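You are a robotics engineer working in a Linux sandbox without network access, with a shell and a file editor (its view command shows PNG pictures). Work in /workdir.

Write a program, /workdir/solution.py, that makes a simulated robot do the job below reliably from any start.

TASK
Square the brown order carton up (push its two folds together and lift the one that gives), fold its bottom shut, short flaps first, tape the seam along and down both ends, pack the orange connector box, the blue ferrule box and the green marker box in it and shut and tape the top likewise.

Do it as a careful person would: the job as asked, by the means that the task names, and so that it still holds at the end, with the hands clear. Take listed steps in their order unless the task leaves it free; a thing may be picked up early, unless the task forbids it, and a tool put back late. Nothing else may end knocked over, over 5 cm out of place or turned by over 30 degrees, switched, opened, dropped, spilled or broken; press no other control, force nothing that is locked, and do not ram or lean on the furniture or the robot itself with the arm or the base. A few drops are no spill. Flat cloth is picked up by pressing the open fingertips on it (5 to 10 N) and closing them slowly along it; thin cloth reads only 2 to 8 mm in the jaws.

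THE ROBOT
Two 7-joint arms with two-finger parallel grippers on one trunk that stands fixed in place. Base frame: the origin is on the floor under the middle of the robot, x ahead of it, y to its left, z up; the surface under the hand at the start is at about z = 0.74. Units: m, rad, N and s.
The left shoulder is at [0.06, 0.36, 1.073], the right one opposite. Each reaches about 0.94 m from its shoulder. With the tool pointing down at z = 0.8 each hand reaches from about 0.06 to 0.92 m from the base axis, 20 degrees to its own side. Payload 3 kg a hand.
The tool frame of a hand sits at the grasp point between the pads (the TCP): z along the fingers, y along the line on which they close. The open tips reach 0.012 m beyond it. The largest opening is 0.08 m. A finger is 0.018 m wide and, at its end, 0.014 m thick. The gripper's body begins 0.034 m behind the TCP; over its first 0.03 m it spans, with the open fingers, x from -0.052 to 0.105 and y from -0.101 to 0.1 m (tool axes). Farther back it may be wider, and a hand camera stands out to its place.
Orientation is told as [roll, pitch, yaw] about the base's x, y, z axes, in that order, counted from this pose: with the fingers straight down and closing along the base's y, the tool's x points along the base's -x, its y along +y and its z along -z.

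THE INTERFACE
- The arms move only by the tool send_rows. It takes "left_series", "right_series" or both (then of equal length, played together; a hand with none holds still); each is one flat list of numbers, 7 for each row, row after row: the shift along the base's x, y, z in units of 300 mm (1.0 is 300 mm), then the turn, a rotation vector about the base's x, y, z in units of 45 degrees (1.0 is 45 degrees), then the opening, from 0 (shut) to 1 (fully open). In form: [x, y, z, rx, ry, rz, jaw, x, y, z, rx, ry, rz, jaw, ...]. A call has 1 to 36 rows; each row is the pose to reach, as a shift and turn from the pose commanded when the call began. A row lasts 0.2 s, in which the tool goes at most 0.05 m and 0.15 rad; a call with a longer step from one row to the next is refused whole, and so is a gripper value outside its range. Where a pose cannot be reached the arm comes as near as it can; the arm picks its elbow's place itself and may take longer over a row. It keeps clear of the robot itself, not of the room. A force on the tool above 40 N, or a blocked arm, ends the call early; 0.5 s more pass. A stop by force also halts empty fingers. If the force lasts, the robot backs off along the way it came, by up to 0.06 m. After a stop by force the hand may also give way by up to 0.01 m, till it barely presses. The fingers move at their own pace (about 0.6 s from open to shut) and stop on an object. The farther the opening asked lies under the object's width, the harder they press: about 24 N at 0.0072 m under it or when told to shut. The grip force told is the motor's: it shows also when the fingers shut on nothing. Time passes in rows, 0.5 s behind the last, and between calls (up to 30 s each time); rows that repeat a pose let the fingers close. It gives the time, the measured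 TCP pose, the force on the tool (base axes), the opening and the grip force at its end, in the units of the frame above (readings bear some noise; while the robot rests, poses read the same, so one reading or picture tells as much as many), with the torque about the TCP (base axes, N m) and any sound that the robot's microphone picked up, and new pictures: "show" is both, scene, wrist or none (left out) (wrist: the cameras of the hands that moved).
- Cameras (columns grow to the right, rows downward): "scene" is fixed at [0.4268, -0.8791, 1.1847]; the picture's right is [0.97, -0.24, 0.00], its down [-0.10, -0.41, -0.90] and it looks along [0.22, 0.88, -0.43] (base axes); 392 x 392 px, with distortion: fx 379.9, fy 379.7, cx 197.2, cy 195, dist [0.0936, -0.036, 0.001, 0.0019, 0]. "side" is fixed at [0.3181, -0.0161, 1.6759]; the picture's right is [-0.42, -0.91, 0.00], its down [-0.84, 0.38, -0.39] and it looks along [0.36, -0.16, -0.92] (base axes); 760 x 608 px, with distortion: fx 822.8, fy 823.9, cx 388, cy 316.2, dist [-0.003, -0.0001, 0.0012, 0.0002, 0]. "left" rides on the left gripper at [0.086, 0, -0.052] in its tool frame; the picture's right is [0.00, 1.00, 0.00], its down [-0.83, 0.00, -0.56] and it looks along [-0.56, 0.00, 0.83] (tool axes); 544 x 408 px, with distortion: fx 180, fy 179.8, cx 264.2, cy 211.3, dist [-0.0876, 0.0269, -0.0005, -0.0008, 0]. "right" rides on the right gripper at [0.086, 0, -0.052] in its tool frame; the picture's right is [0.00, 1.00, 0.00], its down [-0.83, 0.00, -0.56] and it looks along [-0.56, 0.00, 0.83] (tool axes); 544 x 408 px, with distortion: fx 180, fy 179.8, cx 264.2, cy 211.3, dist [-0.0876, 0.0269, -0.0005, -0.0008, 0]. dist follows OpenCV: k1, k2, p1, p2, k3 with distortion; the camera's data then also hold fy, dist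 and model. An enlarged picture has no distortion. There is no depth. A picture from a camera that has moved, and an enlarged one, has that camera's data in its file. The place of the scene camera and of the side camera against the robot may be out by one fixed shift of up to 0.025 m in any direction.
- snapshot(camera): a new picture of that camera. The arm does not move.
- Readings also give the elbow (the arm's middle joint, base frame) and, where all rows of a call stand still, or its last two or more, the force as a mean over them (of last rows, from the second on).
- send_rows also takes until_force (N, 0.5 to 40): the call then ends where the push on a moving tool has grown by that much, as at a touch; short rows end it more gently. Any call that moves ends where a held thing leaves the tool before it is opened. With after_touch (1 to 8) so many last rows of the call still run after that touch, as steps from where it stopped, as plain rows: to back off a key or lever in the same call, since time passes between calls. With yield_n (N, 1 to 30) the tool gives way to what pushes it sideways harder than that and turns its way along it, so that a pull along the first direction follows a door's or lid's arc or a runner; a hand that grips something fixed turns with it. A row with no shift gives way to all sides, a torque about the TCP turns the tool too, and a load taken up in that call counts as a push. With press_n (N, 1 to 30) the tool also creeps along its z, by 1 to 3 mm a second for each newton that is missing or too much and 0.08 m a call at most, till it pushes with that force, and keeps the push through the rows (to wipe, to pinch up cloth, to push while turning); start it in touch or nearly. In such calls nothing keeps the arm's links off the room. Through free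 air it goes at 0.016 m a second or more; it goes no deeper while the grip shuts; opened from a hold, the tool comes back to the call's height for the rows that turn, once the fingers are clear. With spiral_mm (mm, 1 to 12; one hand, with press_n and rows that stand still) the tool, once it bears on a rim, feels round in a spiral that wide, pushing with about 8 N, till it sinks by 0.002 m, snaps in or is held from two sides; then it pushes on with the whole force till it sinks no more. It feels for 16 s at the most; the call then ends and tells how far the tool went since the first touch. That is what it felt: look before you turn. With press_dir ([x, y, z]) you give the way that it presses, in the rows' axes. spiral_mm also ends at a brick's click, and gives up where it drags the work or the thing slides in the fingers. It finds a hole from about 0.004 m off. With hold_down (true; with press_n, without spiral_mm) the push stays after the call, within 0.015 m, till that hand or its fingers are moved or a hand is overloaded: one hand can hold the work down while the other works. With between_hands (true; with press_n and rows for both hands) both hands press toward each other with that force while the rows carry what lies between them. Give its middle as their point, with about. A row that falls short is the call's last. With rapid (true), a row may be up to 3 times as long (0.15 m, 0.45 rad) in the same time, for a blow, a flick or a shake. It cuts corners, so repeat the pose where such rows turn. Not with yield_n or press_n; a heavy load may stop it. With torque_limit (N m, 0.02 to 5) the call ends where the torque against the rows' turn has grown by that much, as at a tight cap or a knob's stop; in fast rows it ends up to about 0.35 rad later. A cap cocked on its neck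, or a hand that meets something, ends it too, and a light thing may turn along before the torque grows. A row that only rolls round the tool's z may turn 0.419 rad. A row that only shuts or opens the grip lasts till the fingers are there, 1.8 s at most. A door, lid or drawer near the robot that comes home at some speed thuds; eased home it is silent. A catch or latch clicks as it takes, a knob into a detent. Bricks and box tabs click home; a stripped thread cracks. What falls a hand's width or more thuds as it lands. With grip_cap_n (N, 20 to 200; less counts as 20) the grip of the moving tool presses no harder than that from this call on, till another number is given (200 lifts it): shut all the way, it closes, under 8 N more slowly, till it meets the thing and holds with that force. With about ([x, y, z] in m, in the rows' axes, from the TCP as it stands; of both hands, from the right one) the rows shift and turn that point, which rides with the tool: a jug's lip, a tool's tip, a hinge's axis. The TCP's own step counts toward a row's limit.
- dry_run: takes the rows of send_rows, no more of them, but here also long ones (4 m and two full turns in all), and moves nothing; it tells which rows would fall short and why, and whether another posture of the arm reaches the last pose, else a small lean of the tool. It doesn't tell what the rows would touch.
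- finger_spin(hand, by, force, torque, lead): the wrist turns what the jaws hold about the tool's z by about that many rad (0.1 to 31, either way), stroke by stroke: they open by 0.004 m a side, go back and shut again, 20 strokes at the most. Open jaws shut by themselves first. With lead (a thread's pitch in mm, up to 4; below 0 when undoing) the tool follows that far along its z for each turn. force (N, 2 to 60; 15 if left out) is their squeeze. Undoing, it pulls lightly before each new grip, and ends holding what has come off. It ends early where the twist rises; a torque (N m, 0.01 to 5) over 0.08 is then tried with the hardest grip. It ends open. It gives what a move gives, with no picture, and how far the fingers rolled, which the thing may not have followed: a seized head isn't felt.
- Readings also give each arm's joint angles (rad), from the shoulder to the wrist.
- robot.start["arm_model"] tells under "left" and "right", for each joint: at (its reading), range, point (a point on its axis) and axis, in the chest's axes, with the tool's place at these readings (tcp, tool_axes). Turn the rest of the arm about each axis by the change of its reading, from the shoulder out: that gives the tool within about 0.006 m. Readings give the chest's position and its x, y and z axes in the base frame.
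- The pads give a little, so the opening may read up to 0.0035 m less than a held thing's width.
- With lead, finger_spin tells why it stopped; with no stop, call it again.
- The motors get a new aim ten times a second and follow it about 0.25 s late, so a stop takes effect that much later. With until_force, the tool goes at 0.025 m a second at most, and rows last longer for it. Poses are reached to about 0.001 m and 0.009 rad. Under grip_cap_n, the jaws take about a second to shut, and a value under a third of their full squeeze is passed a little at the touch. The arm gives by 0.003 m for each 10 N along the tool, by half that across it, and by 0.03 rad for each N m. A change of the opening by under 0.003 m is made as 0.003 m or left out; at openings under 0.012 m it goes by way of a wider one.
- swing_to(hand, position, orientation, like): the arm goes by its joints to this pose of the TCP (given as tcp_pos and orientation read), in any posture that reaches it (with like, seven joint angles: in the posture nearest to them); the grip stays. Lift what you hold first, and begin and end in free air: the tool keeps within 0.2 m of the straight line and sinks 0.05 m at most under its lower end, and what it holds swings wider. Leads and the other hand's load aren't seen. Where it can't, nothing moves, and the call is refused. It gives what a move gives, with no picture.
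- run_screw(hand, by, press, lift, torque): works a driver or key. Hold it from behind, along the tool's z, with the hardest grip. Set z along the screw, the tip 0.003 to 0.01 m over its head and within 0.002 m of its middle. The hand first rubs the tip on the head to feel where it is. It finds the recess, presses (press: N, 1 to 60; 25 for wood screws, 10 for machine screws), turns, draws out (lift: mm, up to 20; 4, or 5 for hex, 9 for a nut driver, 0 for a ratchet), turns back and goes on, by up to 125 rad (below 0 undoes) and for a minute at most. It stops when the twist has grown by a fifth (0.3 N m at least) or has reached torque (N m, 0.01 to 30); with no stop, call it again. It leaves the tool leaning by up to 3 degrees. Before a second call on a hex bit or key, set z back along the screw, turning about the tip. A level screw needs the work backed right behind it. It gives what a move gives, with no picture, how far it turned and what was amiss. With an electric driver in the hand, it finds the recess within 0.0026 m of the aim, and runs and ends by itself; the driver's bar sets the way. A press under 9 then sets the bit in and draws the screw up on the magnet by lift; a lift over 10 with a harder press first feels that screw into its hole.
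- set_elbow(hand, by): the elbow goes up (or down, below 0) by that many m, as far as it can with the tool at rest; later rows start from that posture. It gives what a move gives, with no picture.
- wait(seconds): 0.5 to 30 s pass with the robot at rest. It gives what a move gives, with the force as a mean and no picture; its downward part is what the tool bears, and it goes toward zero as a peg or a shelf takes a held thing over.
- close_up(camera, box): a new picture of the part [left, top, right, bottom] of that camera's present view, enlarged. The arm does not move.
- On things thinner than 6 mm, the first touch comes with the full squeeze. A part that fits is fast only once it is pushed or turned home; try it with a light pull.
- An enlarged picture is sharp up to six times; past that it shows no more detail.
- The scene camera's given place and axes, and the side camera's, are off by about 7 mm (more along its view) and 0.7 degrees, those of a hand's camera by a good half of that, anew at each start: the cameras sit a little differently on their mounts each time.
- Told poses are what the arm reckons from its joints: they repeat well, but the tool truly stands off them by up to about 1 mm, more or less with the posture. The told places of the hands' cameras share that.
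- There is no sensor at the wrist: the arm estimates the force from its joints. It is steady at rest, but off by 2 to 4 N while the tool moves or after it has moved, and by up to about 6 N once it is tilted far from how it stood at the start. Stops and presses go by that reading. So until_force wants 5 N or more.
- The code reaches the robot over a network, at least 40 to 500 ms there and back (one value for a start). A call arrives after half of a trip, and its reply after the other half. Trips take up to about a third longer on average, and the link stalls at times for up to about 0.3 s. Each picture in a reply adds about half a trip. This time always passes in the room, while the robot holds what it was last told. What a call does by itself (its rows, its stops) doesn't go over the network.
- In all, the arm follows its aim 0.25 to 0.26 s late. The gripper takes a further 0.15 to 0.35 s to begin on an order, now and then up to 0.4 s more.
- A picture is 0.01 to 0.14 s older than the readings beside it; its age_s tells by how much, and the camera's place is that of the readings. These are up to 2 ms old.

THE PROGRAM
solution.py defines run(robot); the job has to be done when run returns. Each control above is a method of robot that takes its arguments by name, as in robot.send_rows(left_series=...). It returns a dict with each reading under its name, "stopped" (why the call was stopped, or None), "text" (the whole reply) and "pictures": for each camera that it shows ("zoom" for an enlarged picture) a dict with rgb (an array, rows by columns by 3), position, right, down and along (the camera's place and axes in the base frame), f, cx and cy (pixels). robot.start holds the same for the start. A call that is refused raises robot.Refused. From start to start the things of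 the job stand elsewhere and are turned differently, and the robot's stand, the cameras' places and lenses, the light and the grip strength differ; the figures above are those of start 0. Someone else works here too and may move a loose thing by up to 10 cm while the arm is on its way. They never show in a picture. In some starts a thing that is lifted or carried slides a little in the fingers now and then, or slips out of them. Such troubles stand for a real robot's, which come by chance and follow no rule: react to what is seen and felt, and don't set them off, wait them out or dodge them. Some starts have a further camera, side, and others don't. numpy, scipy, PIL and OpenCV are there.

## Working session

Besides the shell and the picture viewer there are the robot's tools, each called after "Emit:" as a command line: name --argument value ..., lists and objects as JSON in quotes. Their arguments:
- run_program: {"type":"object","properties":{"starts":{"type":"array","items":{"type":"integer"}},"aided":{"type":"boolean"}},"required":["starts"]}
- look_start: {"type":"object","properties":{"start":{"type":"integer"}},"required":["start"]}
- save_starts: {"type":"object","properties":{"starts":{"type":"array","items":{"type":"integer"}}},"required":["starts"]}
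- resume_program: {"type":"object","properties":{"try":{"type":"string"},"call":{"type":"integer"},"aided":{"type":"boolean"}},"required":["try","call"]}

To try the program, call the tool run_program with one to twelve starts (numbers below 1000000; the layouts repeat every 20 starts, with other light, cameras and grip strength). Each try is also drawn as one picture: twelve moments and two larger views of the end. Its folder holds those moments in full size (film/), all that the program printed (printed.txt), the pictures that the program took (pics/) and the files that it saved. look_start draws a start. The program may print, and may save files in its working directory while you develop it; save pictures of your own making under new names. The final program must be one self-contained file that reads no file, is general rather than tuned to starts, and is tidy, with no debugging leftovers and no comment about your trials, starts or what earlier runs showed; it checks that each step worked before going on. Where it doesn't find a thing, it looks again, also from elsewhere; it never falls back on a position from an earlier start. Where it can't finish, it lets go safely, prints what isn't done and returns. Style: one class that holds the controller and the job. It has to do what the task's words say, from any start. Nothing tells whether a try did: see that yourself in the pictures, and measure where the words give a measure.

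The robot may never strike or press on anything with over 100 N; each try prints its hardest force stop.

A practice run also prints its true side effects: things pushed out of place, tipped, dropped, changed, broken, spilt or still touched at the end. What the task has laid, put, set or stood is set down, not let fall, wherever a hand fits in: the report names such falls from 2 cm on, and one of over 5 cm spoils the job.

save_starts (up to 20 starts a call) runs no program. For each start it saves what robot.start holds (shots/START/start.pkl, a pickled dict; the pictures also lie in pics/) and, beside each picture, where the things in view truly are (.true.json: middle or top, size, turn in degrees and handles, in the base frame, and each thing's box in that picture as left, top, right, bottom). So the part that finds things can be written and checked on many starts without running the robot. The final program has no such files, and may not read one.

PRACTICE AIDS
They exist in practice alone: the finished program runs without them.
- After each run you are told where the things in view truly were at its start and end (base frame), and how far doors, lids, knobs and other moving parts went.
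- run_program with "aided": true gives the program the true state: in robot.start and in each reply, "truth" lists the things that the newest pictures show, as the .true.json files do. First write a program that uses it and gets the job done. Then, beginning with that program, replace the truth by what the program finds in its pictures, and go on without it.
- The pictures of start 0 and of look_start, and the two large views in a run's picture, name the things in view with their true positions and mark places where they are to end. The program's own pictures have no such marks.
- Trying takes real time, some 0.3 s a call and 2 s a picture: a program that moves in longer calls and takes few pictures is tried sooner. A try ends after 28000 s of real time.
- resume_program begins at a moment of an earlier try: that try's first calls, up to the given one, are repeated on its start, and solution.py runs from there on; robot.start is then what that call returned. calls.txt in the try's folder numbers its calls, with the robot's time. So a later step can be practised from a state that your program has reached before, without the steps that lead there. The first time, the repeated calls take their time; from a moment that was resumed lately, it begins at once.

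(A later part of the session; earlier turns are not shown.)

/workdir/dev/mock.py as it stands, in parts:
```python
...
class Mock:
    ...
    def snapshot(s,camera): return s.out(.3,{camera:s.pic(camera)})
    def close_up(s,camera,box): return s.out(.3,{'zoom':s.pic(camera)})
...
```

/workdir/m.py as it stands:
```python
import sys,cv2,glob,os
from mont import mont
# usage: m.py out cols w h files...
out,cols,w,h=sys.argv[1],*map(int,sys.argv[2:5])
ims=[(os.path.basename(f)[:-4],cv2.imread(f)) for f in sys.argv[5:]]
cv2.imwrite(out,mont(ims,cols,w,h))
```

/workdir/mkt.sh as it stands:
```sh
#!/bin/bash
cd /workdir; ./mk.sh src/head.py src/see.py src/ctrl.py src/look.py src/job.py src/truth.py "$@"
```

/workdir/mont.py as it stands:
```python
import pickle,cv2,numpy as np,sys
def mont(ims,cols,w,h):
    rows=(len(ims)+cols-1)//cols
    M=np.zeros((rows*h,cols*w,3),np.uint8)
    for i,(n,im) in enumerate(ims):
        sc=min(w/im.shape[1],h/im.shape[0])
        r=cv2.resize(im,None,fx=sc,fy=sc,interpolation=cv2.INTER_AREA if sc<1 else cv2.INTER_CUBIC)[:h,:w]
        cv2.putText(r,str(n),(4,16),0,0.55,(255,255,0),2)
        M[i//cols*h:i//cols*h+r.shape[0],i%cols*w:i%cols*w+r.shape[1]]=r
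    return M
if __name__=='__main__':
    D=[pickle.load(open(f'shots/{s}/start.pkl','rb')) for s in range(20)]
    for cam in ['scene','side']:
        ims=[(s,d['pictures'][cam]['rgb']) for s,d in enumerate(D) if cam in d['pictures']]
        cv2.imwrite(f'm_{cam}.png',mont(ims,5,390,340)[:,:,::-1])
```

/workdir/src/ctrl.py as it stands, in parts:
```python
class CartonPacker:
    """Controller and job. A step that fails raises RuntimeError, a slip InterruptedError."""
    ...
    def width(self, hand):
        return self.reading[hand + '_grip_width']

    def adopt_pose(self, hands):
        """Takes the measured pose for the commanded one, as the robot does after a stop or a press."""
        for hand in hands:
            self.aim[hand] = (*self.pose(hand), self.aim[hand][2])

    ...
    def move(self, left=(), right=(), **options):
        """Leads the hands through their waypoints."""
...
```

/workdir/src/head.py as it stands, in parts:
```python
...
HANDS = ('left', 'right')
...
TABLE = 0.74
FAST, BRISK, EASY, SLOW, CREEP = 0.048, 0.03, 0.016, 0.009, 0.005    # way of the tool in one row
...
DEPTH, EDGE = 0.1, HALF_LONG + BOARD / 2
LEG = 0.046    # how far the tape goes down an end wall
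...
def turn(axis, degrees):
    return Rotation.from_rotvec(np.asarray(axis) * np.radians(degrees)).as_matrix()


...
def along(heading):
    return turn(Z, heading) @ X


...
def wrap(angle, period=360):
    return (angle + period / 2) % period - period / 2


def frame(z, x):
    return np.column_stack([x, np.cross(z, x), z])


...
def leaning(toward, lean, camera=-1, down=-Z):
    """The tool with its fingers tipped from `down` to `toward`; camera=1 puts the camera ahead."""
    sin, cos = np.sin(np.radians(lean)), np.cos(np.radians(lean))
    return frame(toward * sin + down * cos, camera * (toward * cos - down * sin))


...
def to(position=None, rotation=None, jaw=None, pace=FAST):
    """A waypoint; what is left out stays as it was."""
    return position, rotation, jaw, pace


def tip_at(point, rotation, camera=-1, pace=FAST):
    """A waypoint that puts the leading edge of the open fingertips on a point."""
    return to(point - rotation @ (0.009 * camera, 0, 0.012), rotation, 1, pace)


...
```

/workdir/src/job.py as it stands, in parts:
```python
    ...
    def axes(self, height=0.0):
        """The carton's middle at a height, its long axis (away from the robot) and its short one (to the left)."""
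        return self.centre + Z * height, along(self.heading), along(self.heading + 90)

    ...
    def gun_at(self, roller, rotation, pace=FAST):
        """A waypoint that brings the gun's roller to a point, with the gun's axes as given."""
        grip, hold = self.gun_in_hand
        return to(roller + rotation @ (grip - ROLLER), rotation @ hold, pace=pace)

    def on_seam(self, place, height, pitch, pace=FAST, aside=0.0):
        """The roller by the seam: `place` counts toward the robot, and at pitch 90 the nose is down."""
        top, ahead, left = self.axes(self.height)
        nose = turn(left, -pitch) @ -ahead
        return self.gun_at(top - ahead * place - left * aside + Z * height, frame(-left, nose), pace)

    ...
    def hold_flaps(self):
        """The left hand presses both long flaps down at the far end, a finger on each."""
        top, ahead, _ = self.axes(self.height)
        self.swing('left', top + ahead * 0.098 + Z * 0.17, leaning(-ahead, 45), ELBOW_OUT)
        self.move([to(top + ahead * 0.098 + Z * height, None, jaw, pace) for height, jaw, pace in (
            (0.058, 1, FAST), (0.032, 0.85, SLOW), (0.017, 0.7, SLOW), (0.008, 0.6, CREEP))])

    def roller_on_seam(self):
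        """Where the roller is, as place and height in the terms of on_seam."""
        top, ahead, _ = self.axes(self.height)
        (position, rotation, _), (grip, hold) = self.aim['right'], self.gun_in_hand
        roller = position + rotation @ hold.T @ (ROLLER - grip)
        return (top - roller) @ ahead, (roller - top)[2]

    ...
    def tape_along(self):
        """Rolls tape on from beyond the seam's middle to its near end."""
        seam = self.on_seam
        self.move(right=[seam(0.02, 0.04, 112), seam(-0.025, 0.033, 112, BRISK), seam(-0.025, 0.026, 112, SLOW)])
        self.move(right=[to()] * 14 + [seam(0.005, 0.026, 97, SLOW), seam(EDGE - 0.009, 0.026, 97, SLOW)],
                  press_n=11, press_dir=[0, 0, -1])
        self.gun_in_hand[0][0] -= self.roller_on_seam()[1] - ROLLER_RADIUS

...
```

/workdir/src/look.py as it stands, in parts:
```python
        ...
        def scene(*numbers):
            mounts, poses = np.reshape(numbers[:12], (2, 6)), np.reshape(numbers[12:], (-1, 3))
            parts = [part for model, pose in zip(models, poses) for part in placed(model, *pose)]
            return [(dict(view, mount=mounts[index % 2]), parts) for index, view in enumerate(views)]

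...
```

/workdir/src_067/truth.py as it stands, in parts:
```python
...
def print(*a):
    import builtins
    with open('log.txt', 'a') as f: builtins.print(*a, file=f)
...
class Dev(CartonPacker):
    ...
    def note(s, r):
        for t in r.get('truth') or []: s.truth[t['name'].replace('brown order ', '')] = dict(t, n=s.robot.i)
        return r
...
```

```bash
cd /workdir; cat > dev/zoom.py <<'E'

def zoom(s, point, half=40, cam='scene', tag=''):
    if s.robot.i < s.robot.upto: return
    p = s.robot.start['pictures'][cam]; d = point - np.array(p['position'])
    u = p['cx'] + p['f'] * (d @ p['right']) / (d @ p['along']); v = p['cy'] + p['f'] * (d @ p['down']) / (d @ p['along'])
    r = s.robot.close_up(camera=cam, box=[int(u - half), int(v - half), int(u + half), int(v + half)])
    cv2.imwrite('z_%03d_%s%s.png' % (s.robot.i, cam, tag), r['pictures']['zoom']['rgb'][..., ::-1])
def shot(s, cam, tag=''):
    if s.robot.i < s.robot.upto: return
    r = s.robot.snapshot(camera=cam); cv2.imwrite('z_%03d_%s%s.png' % (s.robot.i, cam, tag), r['pictures'][cam]['rgb'][..., ::-1])
E
cat > dev/x3.py <<'E'

_td = CartonPacker.tape_down
def _down(self):
    if self.robot.i < self.robot.upto - 4: return _td(self)
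    top, ahead, _ = self.axes(self.height)
    seam = self.on_seam
    def see():
        print('   roller', np.round(np.array(self.roller_on_seam()) * 1000, 1))
        zoom(self, top - ahead * (EDGE + 0.02), 40); shot(self, 'right')
    def back(gap, height, pace):
        return tip_at(top + ahead * (EDGE + gap) + Z * height, leaning(-ahead, 45), pace=pace)
    def corner(angle, radius):
        sin, cos = np.sin(np.radians(angle)), np.cos(np.radians(angle))
        return seam(EDGE + radius * sin, radius * cos, 97 + 69 * angle / 90, CREEP)
    see()
    self.move([to(), back(-0.02, 0.025, EASY), back(0.014, 0.012, EASY), back(0.012, -0.024, EASY), back(0.001, -0.024, CREEP)],
              [corner(0, 0.013), corner(30, 0.014), corner(60, 0.015), corner(90, 0.016)])
    self.adopt_pose(['right'])
    see()
    self.move(right=[seam(EDGE + 0.015, -0.006, 166, CREEP)])
    self.move(right=[to()] * 15 + [seam(EDGE + 0.015, -LEG, 166, 0.004), to()], press_n=13, press_dir=[float(number) for number in ahead])
    see()
    wall = self.roller_on_seam()[0] + 0.003
    for last in (129, 121, 113):
        self.move(right=[*(seam(wall, -LEG, last + more) for more in (16, 8, 0)), to()])
        if 'snap' in self.heard: break
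    see()
    self.move([back(0.015, -0.024, EASY), back(0.015, 0.1, FAST)], [seam(0.15, -LEG, 130, EASY), seam(0.15, 0.01, 105), seam(0.08, 0.02, 120, aside=0.17)])
    see()
    raise KeyError('end')
CartonPacker.tape_down = _down
E
R="'071_start142',270" ./mkt.sh dev/zoom.py dev/x3.py
```

```text
(no output)
```

Emit:
resume_program --try "071_start142" --call 270 --aided true

```text
start 142: the program ran to its end; ended at 772 s after 16 calls; force stops 0; side effects: oc gun is still touched; picture: runs/073_start142/film.png
truly, at the start (base frame, m): brown order carton middle [0.401, -0.098, 0.742], turned -76.0 degrees; orange connector box middle [0.33, 0.131, 0.76], turned 107.0 degrees; brown order carton inside top [0.358, -0.108, 0.823], turned -76.0 degrees; blue ferrule box middle [0.473, 0.15, 0.758], turned -56.0 degrees; green marker box middle [0.671, 0.145, 0.756], turned -22.0 degrees; brown order carton back top flap middle [0.528, -0.231, 0.751], turned to 0.0 degrees (shut 90.0, open 0.0); carton leaflet middle [0.756, -0.129, 0.873], turned -90.0 degrees; brown order carton right top flap middle [0.531, -0.262, 0.745], turned to -0.0 degrees (shut 90.0, open 0.0); brown order carton back wall middle [0.439, -0.253, 0.751], turned to 178.0 degrees (shut 90.0, open 0.0); brown order carton right wall middle [0.447, -0.283, 0.745], turned to 2.0 degrees (shut 90.0, open 0.0); brown order carton front top flap middle [0.49, -0.076, 0.742], turned to 0.0 degrees (shut 90.0, open 0.0); blue tape gun middle [0.545, -0.531, 0.769], turned 33.0 degrees; brown order carton left top flap middle [0.479, -0.048, 0.748], turned to 0.0 degrees (shut 90.0, open 0.0); brown order carton right bottom flap middle [0.362, -0.303, 0.745], turned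 to -0.0 degrees (shut 90.0, open 0.0); brown order carton back bottom flap middle [0.351, -0.275, 0.751], turned to 0.0 degrees (shut 90.0, open 0.0); brown order carton left wall middle [0.394, -0.069, 0.748], turned to 2.0 degrees (shut 90.0, open 0.0)
truly, at the end (base frame, m): brown order carton middle [0.48, 0.204, 0.792], turned 12.0 degrees; orange connector box middle [0.5, 0.121, 0.763], turned -79.0 degrees; brown order carton inside top [0.497, 0.124, 0.748], turned 12.0 degrees; blue ferrule box middle [0.569, 0.137, 0.765], turned 101.0 degrees; green marker box middle [0.424, 0.107, 0.763], turned 101.0 degrees; blue tape gun middle [0.442, -0.075, 1.014], turned 12.0 degrees; brown order carton back top flap middle [0.512, 0.085, 0.843], turned to 89.9 degrees (shut 90.0, open 0.0); brown order carton front top flap middle [0.489, 0.164, 0.843], turned to 90.1 degrees (shut 90.0, open 0.0); brown order carton back wall middle [0.52, 0.045, 0.792], turned to 92.4 degrees (shut 90.0, open 0.0); brown order carton left top flap middle [0.43, 0.112, 0.839], turned to 89.8 degrees (shut 90.0, open 0.0); brown order carton back bottom flap middle [0.512, 0.085, 0.742], turned to 90.0 degrees (shut 90.0, open 0.0); brown order carton front bottom flap middle [0.488, 0.164, 0.742], turned to 90.0 degrees (shut 90.0, open 0.0); brown order carton left bottom flap middle [0.43, 0.112, 0.745], turned to 89.7 degrees (shut 90.0, open 0.0); brown order carton left wall middle [0.391, 0.102, 0.792], turned to 87.6 degrees (shut 90.0, open 0.0); carton leaflet middle [0.757, -0.129, 0.873], turned -91.0 degrees
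truly, parts that move: brown order carton back top flap turns from 90 (shut) to 0 (open) degrees: 0 at the start, -44.6 to 90.3 on the way, 89.9 at the end; brown order carton right top flap turns from 90 (shut) to 0 (open) degrees: -0 at the start, -42.6 to 103.9 on the way, 89.8 at the end; brown order carton back wall turns from 90 (shut) to 0 (open) degrees: 178 at the start, 90 to 178 on the way, 92.4 at the end; brown order carton right wall turns from 90 (shut) to 0 (open) degrees: 2 at the start, 2 to 90 on the way, 87.6 at the end; brown order carton front top flap turns from 90 (shut) to 0 (open) degrees: 0 at the start, -44.2 to 90.3 on the way, 90.1 at the end; brown order carton left top flap turns from 90 (shut) to 0 (open) degrees: 0 at the start, -43.4 to 102.6 on the way, 89.8 at the end; brown order carton right bottom flap turns from 90 (shut) to 0 (open) degrees: -0 at the start, -0 to 166.2 on the way, 89.7 at the end; brown order carton back bottom flap turns from 90 (shut) to 0 (open) degrees: 0 at the start, -0.6 to 90.3 on the way, 90 at the end
```

```bash
cd /workdir; sed -n '/live from/,$p' runs/073_start142/log.txt | cut -c1-200; python m.py v.png 5 400 400 runs/073_start142/z_*scene.png runs/073_start142/z_*right.png
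```

```text
======== live from here 270
#270 t729 tape_along<tape_near_half |r p[0.409 0.096 1.036] e[  0.7   0.2 -18.2] F[ 0. -0.  6.] w21.8 g33 M[ 0.  -0.1 -0.2] heard: rip, rip, rip 
   roller [102.9  12.5]
#273 t752 _down<tape_near_half |l p[0.638 0.151 0.858] |r p[0.256 0.058 0.974] e[-0.1 -0.4 -3.3] w21.8 g33 M[-0.2  0.3 -0.3] 
#274 t756 _down<tape_near_half |l p[0.625 0.149 0.827] |r p[0.218 0.049 0.918] e[-0.7 -1.  -3.6] w21.8 g33 M[-0.3  0.3 -0.1] 
   roller [131.6  -5. ]
#277 t758 _down<tape_near_half |r p[0.219 0.05  0.916] F[-6. -3. -1.] w21.8 g33 M[-0.3  0.4 -0.3] 
#278 t764 _down<tape_near_half |r p[0.227 0.053 0.875] e[ 8.1  3.1 -0.5] F[-12.  -4.   1.] w22.4 g34 M[-0.6  0.9 -0.2] 
   roller [122.  -49.8]
#281 t767 _down<tape_near_half |r p[0.3   0.069 0.957] e[ 3.1 -0.   0.7] F[-7. -1. -4.] w22.4 g34 M[-0.3  0.6 -0.5] heard: snap 
   roller [125. -46.]
#284 t770 _down<tape_near_half |l p[0.639 0.152 0.95 ] |r p[ 0.41  -0.079  1.035] e[4.2 1.  1.2] w21.8 g33 M[-0.2  0.2 -0.1] 
   roller [80. 20.]
Traceback ~~~~~~~~~~~~~~~~~~~~~~~~~~~~~~~~~~~^^
  File "solution.py", line 1151, in run
    step()
    ~~~~^^
  File "solution.py", line 1114, in tape
    self.repeat(self.tape_near_half, 'the tape does not stick', 6)
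    ~~~~~~~~~~~^^^^^^^^^^^^^^^^^^^^^^^^^^^^^^^^^^^^^^^^^^^^^^^^^^^
  File "solution.py", line 1121, in repeat
    if not any(step() for _ in range(tries)):
           ~~~^^^^^^^^^^^^^^^^^^^^^^^^^^^^^^
  File "solution.py", line 1121, in <genexpr>
    if not any(step() for _ in range(tries)):
               ~~~~^^
  File "solution.py", line 1103, in tape_near_half
    self.tape_down()
    ~~~~~~~~~~~~~~^^
  File "solution.py", line 1321, in _down
    raise KeyError('end')
KeyError: 'end'
```

View /workdir/v.png

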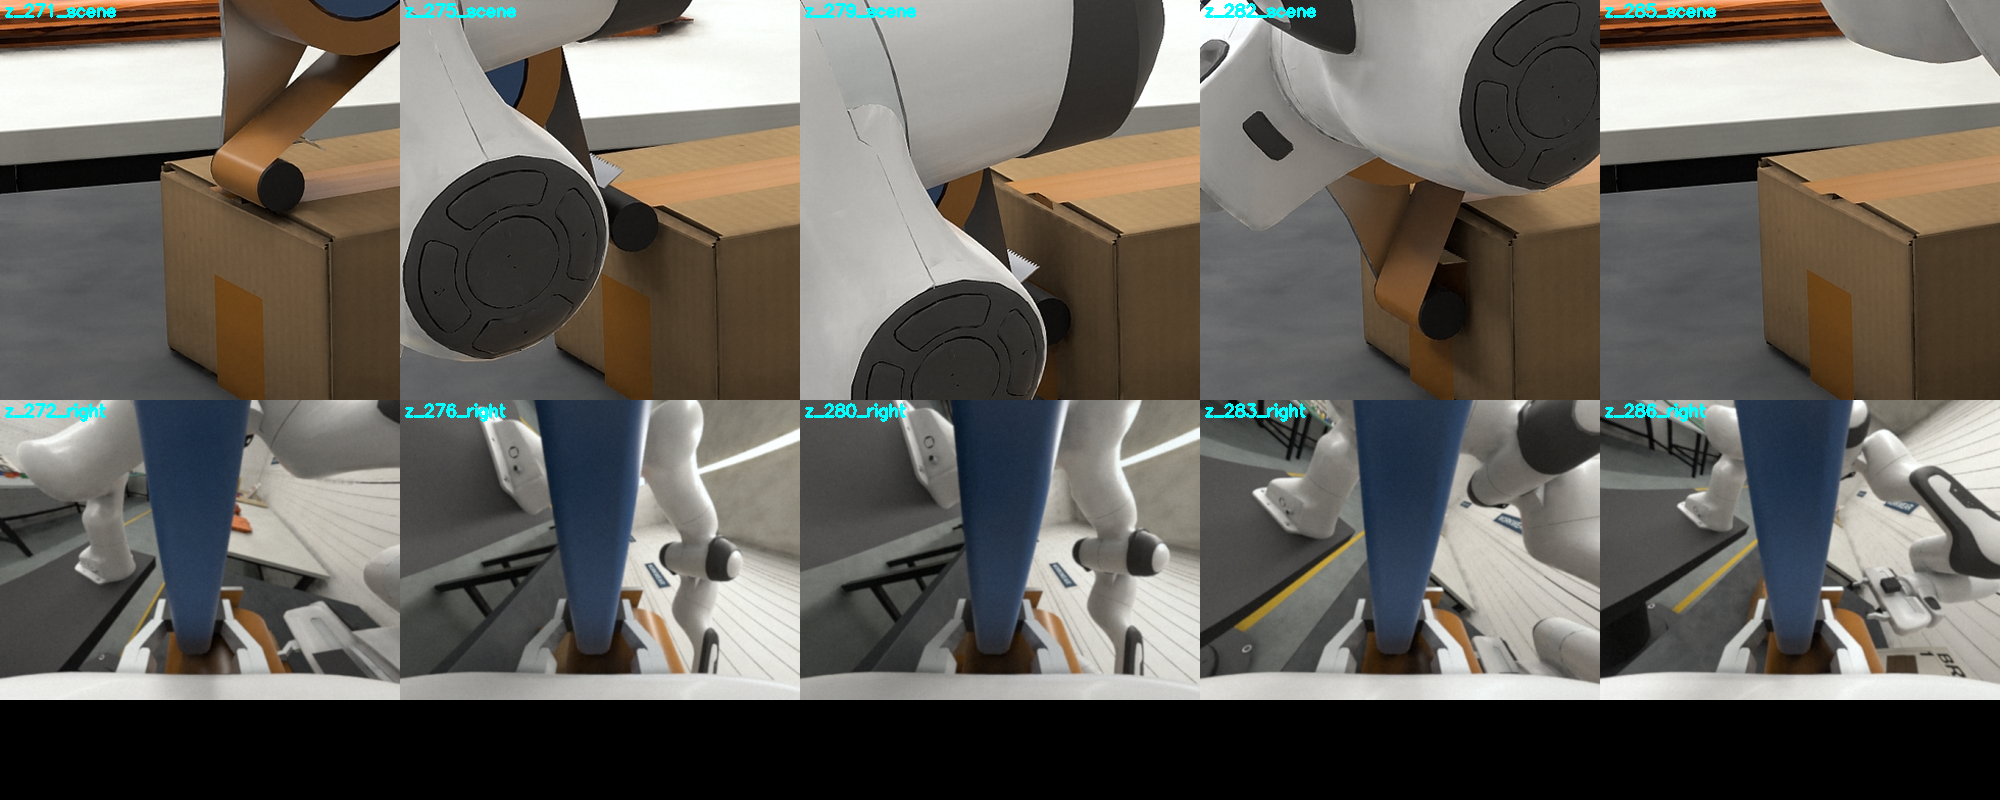

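```bash
cd /workdir; python -c "
import cv2,numpy as np,glob
fs=sorted(glob.glob('runs/073_start142/z_*scene.png')); print(cv2.imread(fs[0]).shape)
ims=[cv2.resize(cv2.imread(f),(900,900),interpolation=cv2.INTER_CUBIC)[250:850,300:850] for f in fs[1:]]
im=np.hstack(ims); im=np.clip((im/255.)**0.7*255,0,255).astype('uint8'); cv2.imwrite('v.png',im)"
```

```text
(392, 392, 3)
```

View /workdir/v.png

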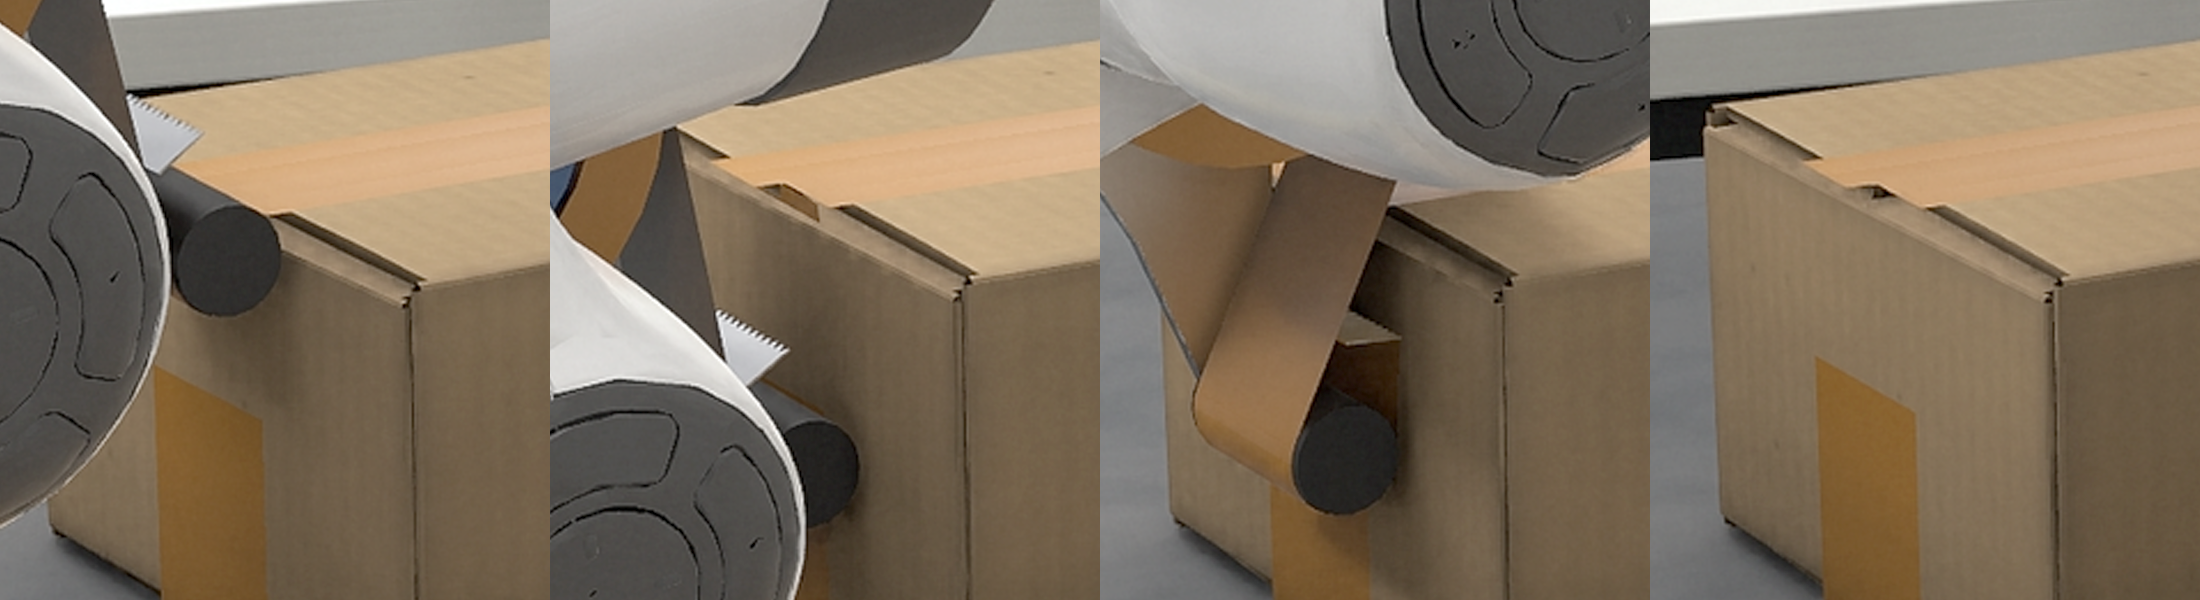

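```bash
cd /workdir; grep -n "def carton_model" -A22 src/see.py; cat > dev/x3.py <<'E'

_td = CartonPacker.tape_down
def _down(self):
    if self.robot.i < self.robot.upto - 4: return _td(self)
    top, ahead, left = self.axes(self.height)
    def seam(place, height, pitch, pace=FAST, aside=0.0):
        nose = turn(left, -pitch) @ -ahead; k = np.clip((pitch - 97) / 30, 0, 1) if height > -0.01 else 1
        return self.gun_at(top - ahead * place - left * aside + Z * height, turn(Z, YAW * k) @ frame(-left, nose), pace)
    def see():
        print('   roller', np.round(np.array(self.roller_on_seam()) * 1000, 1))
        zoom(self, top - ahead * (EDGE + 0.02), 30)
    def back(gap, height, pace):
        return tip_at(top + ahead * (EDGE + gap) + Z * height, leaning(-ahead, 45), pace=pace)
    def corner(angle, radius):
        sin, cos = np.sin(np.radians(angle)), np.cos(np.radians(angle))
        return seam(EDGE + radius * sin, radius * cos, 97 + 69 * angle / 90, CREEP)
    self.move([to(), back(-0.02, 0.025, EASY), back(0.014, 0.012, EASY), back(0.012, -0.024, EASY), back(0.001, -0.024, CREEP)],
              [corner(0, 0.013), corner(30, 0.014), corner(60, 0.015), corner(90, 0.016)])
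    self.adopt_pose(['right'])
    self.move(right=[seam(EDGE + 0.015, -0.006, 166, CREEP)])
    self.move(right=[to()] * 15 + [seam(EDGE + 0.015, -LEG, 166, 0.004), to()], press_n=13, press_dir=[float(number) for number in ahead])
    see()
    wall = self.roller_on_seam()[0] + 0.003
    for last in (129, 121, 113):
        self.move(right=[*(seam(wall, -LEG, last + more) for more in (16, 8, 0)), to()])
        if 'snap' in self.heard: break
    self.move([back(0.015, -0.024, EASY), back(0.015, 0.1, FAST)], [seam(0.15, -LEG, 130, EASY), seam(0.15, 0.01, 105), seam(0.08, 0.02, 120, aside=0.17)])
    see()
    raise SystemError('end')
CartonPacker.tape_down = _down
E
echo "YAW=4" > /tmp/v.py; R="'071_start142',270" ./mkt.sh dev/zoom.py dev/x3.py /tmp/v.py
```

```text
42:def carton_model(height, skew, *flaps):
43-    """The standing carton; its upper flaps (far, left, near, right) are folded in by the given angles."""
44-    long, short = X * HALF_LONG, along(90 + skew) * (HALF_SHORT + 0.001)
45-    rim = np.array([long - short, long + short, short - long, -long - short]) + Z * (height - BOARD)
46-    parts = [('card', np.vstack([rim, rim * (1, 1, 0)]))]
47-    for side, angle in enumerate(flaps):
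48-        ends = rim[[side, (side + 1) % 4]] - Z * (BOARD, 0)[side % 2]
49-        crease = (ends[1] - ends[0]) / np.linalg.norm(ends[1] - ends[0])
50-        hinge = ends + np.outer((0.005, -0.005), crease)
51-        parts.append(('card', np.vstack([on_flap(hinge, np.cross(Z, crease), angle, radius, gap)
52-                                         for radius in (0, FLAP) for gap in (-0.001, 0.001)])))
53-    return parts
54-
55-
56-def gun_model(lie):
57-    """What shows of the gun's handle, roll, hub and side plate as it lies on the table."""
58-    twist, pitch, rise, _ = GUN_LIES[lie]
59-    parts, roll = [('blue', block((-0.154, -0.028, -0.014), (-0.026, -0.006, 0.014)))], disc(ROLL, 0.0515, 0.024)
60-    if 'edge' in lie:
61-        parts.append(('orange', np.vstack([roll, disc(ROLLER, ROLLER_RADIUS, 0.024)])))
62-    else:
63-        parts += [('orange', roll), ('blue', disc(ROLL + turn(X, twist) @ Z * 0.025, 0.0365, 0.002))]
64-    if lie == 'wrong face':
```

Emit:
resume_program --try "071_start142" --call 270

```text
start 142: the program ran to its end; ended at 766 s after 8 calls; force stops 0; side effects: oc gun is still touched; picture: runs/074_start142/film.png
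truly, at the start (base frame, m): brown order carton middle [0.401, -0.098, 0.742], turned -76.0 degrees; orange connector box middle [0.33, 0.131, 0.76], turned 107.0 degrees; brown order carton inside top [0.358, -0.108, 0.823], turned -76.0 degrees; blue ferrule box middle [0.473, 0.15, 0.758], turned -56.0 degrees; green marker box middle [0.671, 0.145, 0.756], turned -22.0 degrees; brown order carton back top flap middle [0.528, -0.231, 0.751], turned to 0.0 degrees (shut 90.0, open 0.0); carton leaflet middle [0.756, -0.129, 0.873], turned -90.0 degrees; brown order carton right top flap middle [0.531, -0.262, 0.745], turned to -0.0 degrees (shut 90.0, open 0.0); brown order carton back wall middle [0.439, -0.253, 0.751], turned to 178.0 degrees (shut 90.0, open 0.0); brown order carton right wall middle [0.447, -0.283, 0.745], turned to 2.0 degrees (shut 90.0, open 0.0); brown order carton front top flap middle [0.49, -0.076, 0.742], turned to 0.0 degrees (shut 90.0, open 0.0); blue tape gun middle [0.545, -0.531, 0.769], turned 33.0 degrees; brown order carton left top flap middle [0.479, -0.048, 0.748], turned to 0.0 degrees (shut 90.0, open 0.0); brown order carton right bottom flap middle [0.362, -0.303, 0.745], turned to -0.0 degrees (shut 90.0, open 0.0); brown order carton back bottom flap middle [0.351, -0.275, 0.751], turned to 0.0 degrees (shut 90.0, open 0.0); brown order carton left wall middle [0.394, -0.069, 0.748], turned to 2.0 degrees (shut 90.0, open 0.0)
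truly, at the end (base frame, m): brown order carton middle [0.481, 0.201, 0.792], turned 12.0 degrees; blue tape gun middle [0.442, -0.076, 1.013], turned 14.0 degrees; brown order carton right top flap middle [0.571, 0.135, 0.839], turned to 89.8 degrees (shut 90.0, open 0.0); brown order carton right wall middle [0.611, 0.145, 0.792], turned to 87.6 degrees (shut 90.0, open 0.0); brown order carton back top flap middle [0.513, 0.082, 0.843], turned to 89.9 degrees (shut 90.0, open 0.0); brown order carton front top flap middle [0.489, 0.161, 0.843], turned to 90.1 degrees (shut 90.0, open 0.0); brown order carton back wall middle [0.522, 0.043, 0.792], turned to 92.4 degrees (shut 90.0, open 0.0); brown order carton left top flap middle [0.431, 0.109, 0.839], turned to 89.8 degrees (shut 90.0, open 0.0); brown order carton left wall middle [0.392, 0.098, 0.792], turned to 87.6 degrees (shut 90.0, open 0.0); carton leaflet middle [0.757, -0.129, 0.873], turned -91.0 degrees
truly, parts that move: brown order carton back top flap turns from 90 (shut) to 0 (open) degrees: 0 at the start, 0 to 90.1 on the way, 89.9 at the end; brown order carton right top flap turns from 90 (shut) to 0 (open) degrees: -0 at the start, -0 to 89.9 on the way, 89.8 at the end; brown order carton back wall turns from 90 (shut) to 0 (open) degrees: 178 at the start, 92.4 to 178 on the way, 92.4 at the end; brown order carton right wall turns from 90 (shut) to 0 (open) degrees: 2 at the start, 2 to 87.6 on the way, 87.6 at the end; brown order carton front top flap turns from 90 (shut) to 0 (open) degrees: 0 at the start, 0 to 90.2 on the way, 90.1 at the end; brown order carton left top flap turns from 90 (shut) to 0 (open) degrees: 0 at the start, 0 to 89.9 on the way, 89.8 at the end; brown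 order carton right bottom flap turns from 90 (shut) to 0 (open) degrees: -0 at the start, -0 to -0 on the way, -0 at the end; brown order carton back bottom flap turns from 90 (shut) to 0 (open) degrees: 0 at the start, 0 to 0 on the way, 0 at the end
```

```bash
cd /workdir; sed -n '/live from/,/Traceback/p' runs/074_start142/log.txt | cut -c1-200; echo "YAW=-4" > /tmp/v.py; R="'071_start142',270" ./mkt.sh dev/zoom.py dev/x3.py /tmp/v.py
```

```text
======== live from here 270
#270 t729 tape_along<tape_near_half |r p[0.409 0.096 1.036] e[  0.7   0.2 -18.2] F[ 0. -0.  6.] w21.8 g33 M[ 0.  -0.1 -0.2] heard: rip, rip, rip 
#271 t749 _down<tape_near_half |l p[0.639 0.151 0.858] |r p[0.258 0.05  0.974] e[-0.9 -0.4 -3.4] w21.8 g32 M[-0.3  0.1 -0.1] 
#272 t754 _down<tape_near_half |l p[0.625 0.148 0.826] |r p[0.221 0.039 0.919] e[-0.6 -0.2 -3. ] w21.8 g33 M[-0.1  0.2  0.2] 
#273 t754 _down<tape_near_half |r p[0.222 0.039 0.915] w21.8 g33 M[-0.4  0.1 -0.2] 
#274 t760 _down<tape_near_half |r p[0.232 0.042 0.875] e[ 9.6  2.4 -0.5] F[-12.  -3.   0.] w22.4 g33 M[-0.5  0.9 -0.3] heard: rip 
   roller [120.9 -50.1]
#276 t763 _down<tape_near_half |r p[0.302 0.064 0.957] e[2.  0.2 0.2] F[-8. -2. -4.] w22.4 g33 M[-0.2  1.  -0.6] heard: snap 
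#277 t766 _down<tape_near_half |l p[0.639 0.152 0.95 ] |r p[ 0.41  -0.082  1.034] e[3.6 0.9 0.4] w21.8 g33 M[-0.2  0.2 -0.1] 
   roller [80. 20.]
Traceback ~~~~~~~~~~~~~~~~~~~~~~~~~~~~~~~^^
```

Emit:
resume_program --try "071_start142" --call 270

```text
start 142: the program ran to its end; ended at 766 s after 8 calls; force stops 0; side effects: oc gun is still touched; picture: runs/075_start142/film.png
truly, at the start (base frame, m): brown order carton middle [0.401, -0.098, 0.742], turned -76.0 degrees; orange connector box middle [0.33, 0.131, 0.76], turned 107.0 degrees; brown order carton inside top [0.358, -0.108, 0.823], turned -76.0 degrees; blue ferrule box middle [0.473, 0.15, 0.758], turned -56.0 degrees; green marker box middle [0.671, 0.145, 0.756], turned -22.0 degrees; brown order carton back top flap middle [0.528, -0.231, 0.751], turned to 0.0 degrees (shut 90.0, open 0.0); carton leaflet middle [0.756, -0.129, 0.873], turned -90.0 degrees; brown order carton right top flap middle [0.531, -0.262, 0.745], turned to -0.0 degrees (shut 90.0, open 0.0); brown order carton back wall middle [0.439, -0.253, 0.751], turned to 178.0 degrees (shut 90.0, open 0.0); brown order carton right wall middle [0.447, -0.283, 0.745], turned to 2.0 degrees (shut 90.0, open 0.0); brown order carton front top flap middle [0.49, -0.076, 0.742], turned to 0.0 degrees (shut 90.0, open 0.0); blue tape gun middle [0.545, -0.531, 0.769], turned 33.0 degrees; brown order carton left top flap middle [0.479, -0.048, 0.748], turned to 0.0 degrees (shut 90.0, open 0.0); brown order carton right bottom flap middle [0.362, -0.303, 0.745], turned to -0.0 degrees (shut 90.0, open 0.0); brown order carton back bottom flap middle [0.351, -0.275, 0.751], turned to 0.0 degrees (shut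 90.0, open 0.0); brown order carton left wall middle [0.394, -0.069, 0.748], turned to 2.0 degrees (shut 90.0, open 0.0)
truly, at the end (base frame, m): brown order carton middle [0.481, 0.202, 0.792], turned 12.0 degrees; blue tape gun middle [0.442, -0.073, 1.013], turned 8.0 degrees; brown order carton right top flap middle [0.571, 0.135, 0.839], turned to 89.8 degrees (shut 90.0, open 0.0); brown order carton right wall middle [0.611, 0.145, 0.792], turned to 87.6 degrees (shut 90.0, open 0.0); brown order carton back top flap middle [0.513, 0.083, 0.843], turned to 89.9 degrees (shut 90.0, open 0.0); brown order carton front top flap middle [0.49, 0.162, 0.843], turned to 90.1 degrees (shut 90.0, open 0.0); brown order carton back wall middle [0.521, 0.043, 0.792], turned to 92.4 degrees (shut 90.0, open 0.0); brown order carton left top flap middle [0.431, 0.109, 0.839], turned to 89.8 degrees (shut 90.0, open 0.0); brown order carton left wall middle [0.392, 0.099, 0.792], turned to 87.6 degrees (shut 90.0, open 0.0); carton leaflet middle [0.757, -0.129, 0.873], turned -91.0 degrees
truly, parts that move: brown order carton back top flap turns from 90 (shut) to 0 (open) degrees: 0 at the start, 0 to 90.1 on the way, 89.9 at the end; brown order carton right top flap turns from 90 (shut) to 0 (open) degrees: -0 at the start, -0 to 89.9 on the way, 89.8 at the end; brown order carton back wall turns from 90 (shut) to 0 (open) degrees: 178 at the start, 92.4 to 178 on the way, 92.4 at the end; brown order carton right wall turns from 90 (shut) to 0 (open) degrees: 2 at the start, 2 to 87.6 on the way, 87.6 at the end; brown order carton front top flap turns from 90 (shut) to 0 (open) degrees: 0 at the start, 0 to 90.2 on the way, 90.1 at the end; brown order carton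 left top flap turns from 90 (shut) to 0 (open) degrees: 0 at the start, 0 to 89.9 on the way, 89.8 at the end; brown order carton right bottom flap turns from 90 (shut) to 0 (open) degrees: -0 at the start, -0 to -0 on the way, -0 at the end; brown order carton back bottom flap turns from 90 (shut) to 0 (open) degrees: 0 at the start, 0 to 0 on the way, 0 at the end
```

```bash
cd /workdir; sed -n '/live from/,/Traceback/p' runs/075_start142/log.txt | cut -c1-200; python m.py v.png 4 450 450 runs/07[45]_start142/z_*scene.png
```

```text
======== live from here 270
#270 t729 tape_along<tape_near_half |r p[0.409 0.096 1.036] e[  0.7   0.2 -18.2] F[ 0. -0.  6.] w21.8 g33 M[ 0.  -0.1 -0.2] heard: rip, rip, rip 
#271 t749 _down<tape_near_half |l p[0.638 0.151 0.857] |r p[0.254 0.067 0.974] e[-0.2 -0.2 -3.7] w21.8 g32 M[-0.3  0.3 -0.1] 
#272 t753 _down<tape_near_half |l p[0.626 0.148 0.826] |r p[0.216 0.061 0.918] e[-0.4  0.3 -3.2] w21.8 g33 M[0.  0.3 0. ] 
#273 t754 _down<tape_near_half |r p[0.216 0.06  0.915] e[-1.4 -1.1 -0.6] w21.8 g33 M[-0.3  0.6 -0.2] 
#274 t760 _down<tape_near_half |r p[0.224 0.062 0.876] e[ 7.6  1.4 -0.1] F[-11.  -4.   0.] w22.4 g33 M[-0.4  1.  -0.2] 
   roller [122.4 -48.6]
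#276 t763 _down<tape_near_half |r p[0.298 0.075 0.956] e[ 2.8  0.3 -0.6] F[-8. -1. -3.] w22.4 g33 M[-0.1  0.9 -0.2] heard: snap 
#277 t765 _down<tape_near_half |l p[0.639 0.152 0.951] |r p[ 0.41  -0.076  1.034] e[4.8 0.7 0.6] w21.8 g33 M[-0.3  0.4 -0.2] 
   roller [80. 20.]
Traceback ~~~~~~~~~~~~~~~~~~~~~~~~~~~~~~~^^
```

View /workdir/v.png

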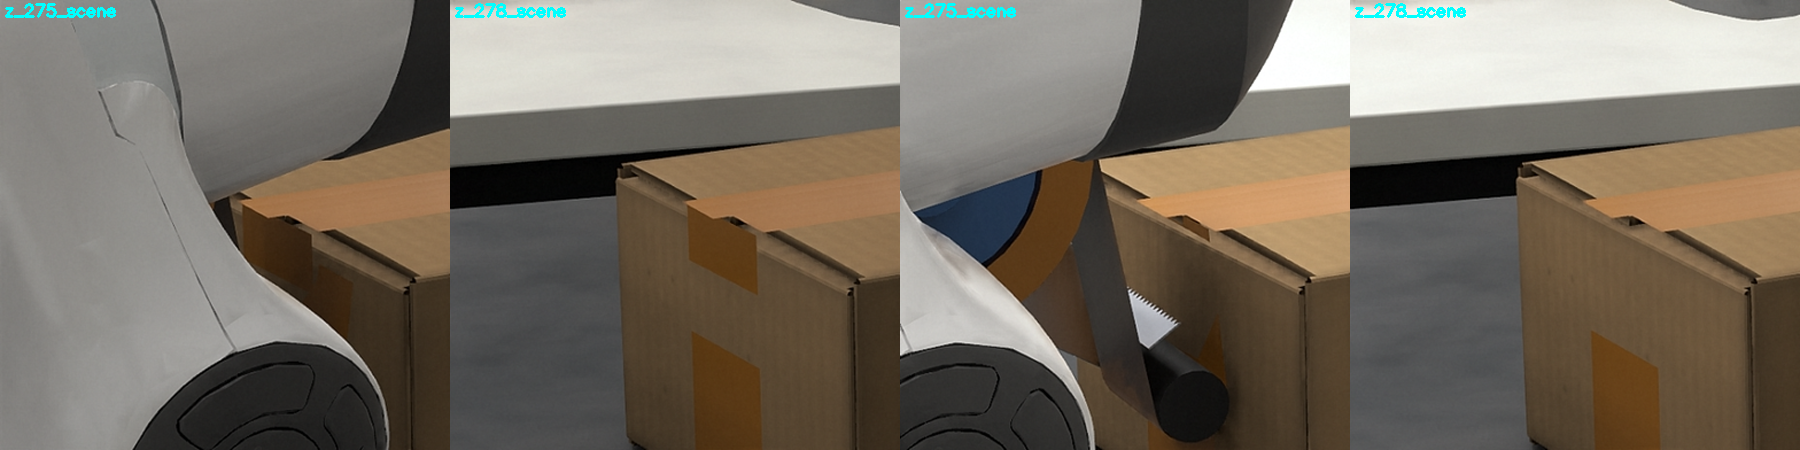

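```bash
cd /workdir; cat > dev/x4.py <<'E'

_td = CartonPacker.tape_down
def still(self, n=4):
    self.move(right=[to()] * n); return np.round(self.reading['right_contact_force'], 1)
def _one(self, press=13, pitch=166, YAW=0, pace=0.004, settle=15, first=-0.006, tare=False):
    top, ahead, left = self.axes(self.height); P = pitch
    def seam(place, height, pitch, pace=FAST, aside=0.0):
        nose = turn(left, -pitch) @ -ahead; k = np.clip((pitch - 97) / 30, 0, 1) if height > -0.01 else 1
        return self.gun_at(top - ahead * place - left * aside + Z * height, turn(Z, YAW * k) @ frame(-left, nose), pace)
    def back(gap, height, pace):
        return tip_at(top + ahead * (EDGE + gap) + Z * height, leaning(-ahead, 45), pace=pace)
    def corner(angle, radius):
        sin, cos = np.sin(np.radians(angle)), np.cos(np.radians(angle))
        return seam(EDGE + radius * sin, radius * cos, 97 + (P - 97) * angle / 90, CREEP)
    self.move([to(), back(-0.02, 0.025, EASY), back(0.014, 0.012, EASY), back(0.012, -0.024, EASY), back(0.001, -0.024, CREEP)],
              [corner(0, 0.013), corner(30, 0.014), corner(60, 0.015), corner(90, 0.016)])
    self.adopt_pose(['right'])
    self.move(right=[seam(EDGE + 0.018, first, P, CREEP), to(), to(), to()]); F0 = np.array(self.reading['right_contact_force']); L0 = np.array(self.reading['left_contact_force'])
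    if tare: press += float(-F0 @ ahead)
    self.move(right=[to()] * settle + [seam(EDGE + 0.018, -LEG, P, pace), to()], press_n=press, press_dir=[float(number) for number in ahead])
    F1 = np.array(self.reading['right_contact_force']); L1 = np.array(self.reading['left_contact_force'])
    print('   RESULT press %.1f' % press, 'bias %.1f end %.1f' % (-F0 @ ahead, -F1 @ ahead), 'left %.1f' % ((L1 - L0) @ ahead), 'w %.1f' % (self.width('right') * 1000), 'roller', np.round(np.array(self.roller_on_seam()) * 1000, 1), self.heard)
    wall = self.roller_on_seam()[0] + 0.003
    for last in (129, 121, 113):
        self.move(right=[*(seam(wall, -LEG, last + more) for more in (16, 8, 0)), to()])
        if 'snap' in self.heard: break
    print('   RESULT   cut', self.heard)
    self.move([back(0.015, -0.024, EASY), back(0.015, 0.1, FAST)], [seam(0.15, -LEG, 130, EASY), seam(0.15, 0.01, 105), seam(0.08, 0.04, 115, aside=0.1)])
    self.adopt_pose(HANDS)
    zoom(self, top - ahead * (EDGE + 0.02), 30)
def where_true(s):
    s.note(s.robot.snapshot(camera='side')); t = s.truth['carton inside top']; return np.array([*t['centre'][:2], 0]), t['yaw'], s.robot.i - t['n']
def _down(self):
    if self.robot.i < self.robot.upto - 4: return _td(self)
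    self.robot.i += 0
    for k, kw in enumerate(VAR):
        print('   RESULT ----', kw)
        if k:
            c, y, age = where_true(self); print('   true', c, y, age)
            self.centre = np.array([*(c + along(y) * 0.0034)[:2], TABLE]); self.heading = y if abs(wrap(y - 12)) < 90 else wrap(y + 180)
            self.hold_flaps(); self.move(right=[self.on_seam(0.05, 0.045, 115, EASY, 0.05)]); self.tape_along()
        _one(self, **kw)
    raise SystemError('end')
CartonPacker.tape_down = _down
E
echo "VAR=[dict(),dict(pace=0.009),dict(first=-0.014),dict(press=17),dict(press=9),dict(pitch=174),dict(),dict(press=20,pitch=174)]" > /tmp/v.py; R="'071_start142',270" ./mkt.sh dev/zoom.py dev/x4.py /tmp/v.py
```

```text
(no output)
```

Emit:
resume_program --try "071_start142" --call 270 --aided true

```text
start 142: the program ran to its end; ended at 768 s after 8 calls; force stops 0; side effects: oc gun is still touched; picture: runs/076_start142/film.png
truly, at the start (base frame, m): brown order carton middle [0.401, -0.098, 0.742], turned -76.0 degrees; orange connector box middle [0.33, 0.131, 0.76], turned 107.0 degrees; brown order carton inside top [0.358, -0.108, 0.823], turned -76.0 degrees; blue ferrule box middle [0.473, 0.15, 0.758], turned -56.0 degrees; green marker box middle [0.671, 0.145, 0.756], turned -22.0 degrees; brown order carton back top flap middle [0.528, -0.231, 0.751], turned to 0.0 degrees (shut 90.0, open 0.0); carton leaflet middle [0.756, -0.129, 0.873], turned -90.0 degrees; brown order carton right top flap middle [0.531, -0.262, 0.745], turned to -0.0 degrees (shut 90.0, open 0.0); brown order carton back wall middle [0.439, -0.253, 0.751], turned to 178.0 degrees (shut 90.0, open 0.0); brown order carton right wall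 middle [0.447, -0.283, 0.745], turned to 2.0 degrees (shut 90.0, open 0.0); brown order carton front top flap middle [0.49, -0.076, 0.742], turned to 0.0 degrees (shut 90.0, open 0.0); blue tape gun middle [0.545, -0.531, 0.769], turned 33.0 degrees; brown order carton left top flap middle [0.479, -0.048, 0.748], turned to 0.0 degrees (shut 90.0, open 0.0); brown order carton right bottom flap middle [0.362, -0.303, 0.745], turned to -0.0 degrees (shut 90.0, open 0.0); brown order carton back bottom flap middle [0.351, -0.275, 0.751], turned to 0.0 degrees (shut 90.0, open 0.0); brown order carton left wall middle [0.394, -0.069, 0.748], turned to 2.0 degrees (shut 90.0, open 0.0)
truly, at the end (base frame, m): brown order carton middle [0.481, 0.203, 0.792], turned 12.0 degrees; blue tape gun middle [0.439, -0.003, 1.035], turned 11.0 degrees; brown order carton right top flap middle [0.571, 0.137, 0.839], turned to 89.8 degrees (shut 90.0, open 0.0); brown order carton right wall middle [0.61, 0.146, 0.792], turned to 87.6 degrees (shut 90.0, open 0.0); brown order carton back top flap middle [0.512, 0.084, 0.843], turned to 89.9 degrees (shut 90.0, open 0.0); brown order carton front top flap middle [0.489, 0.163, 0.843], turned to 90.1 degrees (shut 90.0, open 0.0); brown order carton back wall middle [0.52, 0.044, 0.792], turned to 92.4 degrees (shut 90.0, open 0.0); brown order carton left top flap middle [0.431, 0.111, 0.839], turned to 89.8 degrees (shut 90.0, open 0.0); brown order carton left wall middle [0.391, 0.101, 0.792], turned to 87.6 degrees (shut 90.0, open 0.0); carton leaflet middle [0.757, -0.129, 0.873], turned -91.0 degrees
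truly, parts that move: brown order carton back top flap turns from 90 (shut) to 0 (open) degrees: 0 at the start, 0 to 90.1 on the way, 89.9 at the end; brown order carton right top flap turns from 90 (shut) to 0 (open) degrees: -0 at the start, -0 to 89.9 on the way, 89.8 at the end; brown order carton back wall turns from 90 (shut) to 0 (open) degrees: 178 at the start, 92.4 to 178 on the way, 92.4 at the end; brown order carton right wall turns from 90 (shut) to 0 (open) degrees: 2 at the start, 2 to 87.6 on the way, 87.6 at the end; brown order carton front top flap turns from 90 (shut) to 0 (open) degrees: 0 at the start, 0 to 90.2 on the way, 90.1 at the end; brown order carton left top flap turns from 90 (shut) to 0 (open) degrees: 0 at the start, 0 to 89.9 on the way, 89.8 at the end; brown order carton right bottom flap turns from 90 (shut) to 0 (open) degrees: -0 at the start, -0 to -0 on the way, -0 at the end; brown order carton back bottom flap turns from 90 (shut) to 0 (open) degrees: 0 at the start, 0 to 0 on the way, 0 at the end
```

```bash
cd /workdir; sed -n '/live from/,$p' runs/076_start142/log.txt | grep -E "RESULT|true|Error|tape_along.*e\[" | cut -c1-200; python m.py v.png 4 380 380 runs/076_start142/z_*scene.png
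```

```text
#270 t729 tape_along<tape_near_half |r p[0.409 0.096 1.036] e[  0.7   0.2 -18.2] F[ 0. -0.  6.] w21.8 g33 M[ 0.  -0.1 -0.2] heard: rip, rip, rip 
   RESULT ---- {}
   RESULT press 13.0 bias 0.7 end 11.6 left 8.6 w 22.1 roller [122.3 -49.4] heard: rip, rip
   RESULT   cut heard: snap, rip, snap
   RESULT ---- {'pace': 0.009}
    c, y, age = where_true(self); print('   true', c, y, age)
  File "solution.py", line 1323, in where_true
KeyError: 'carton inside top'
```

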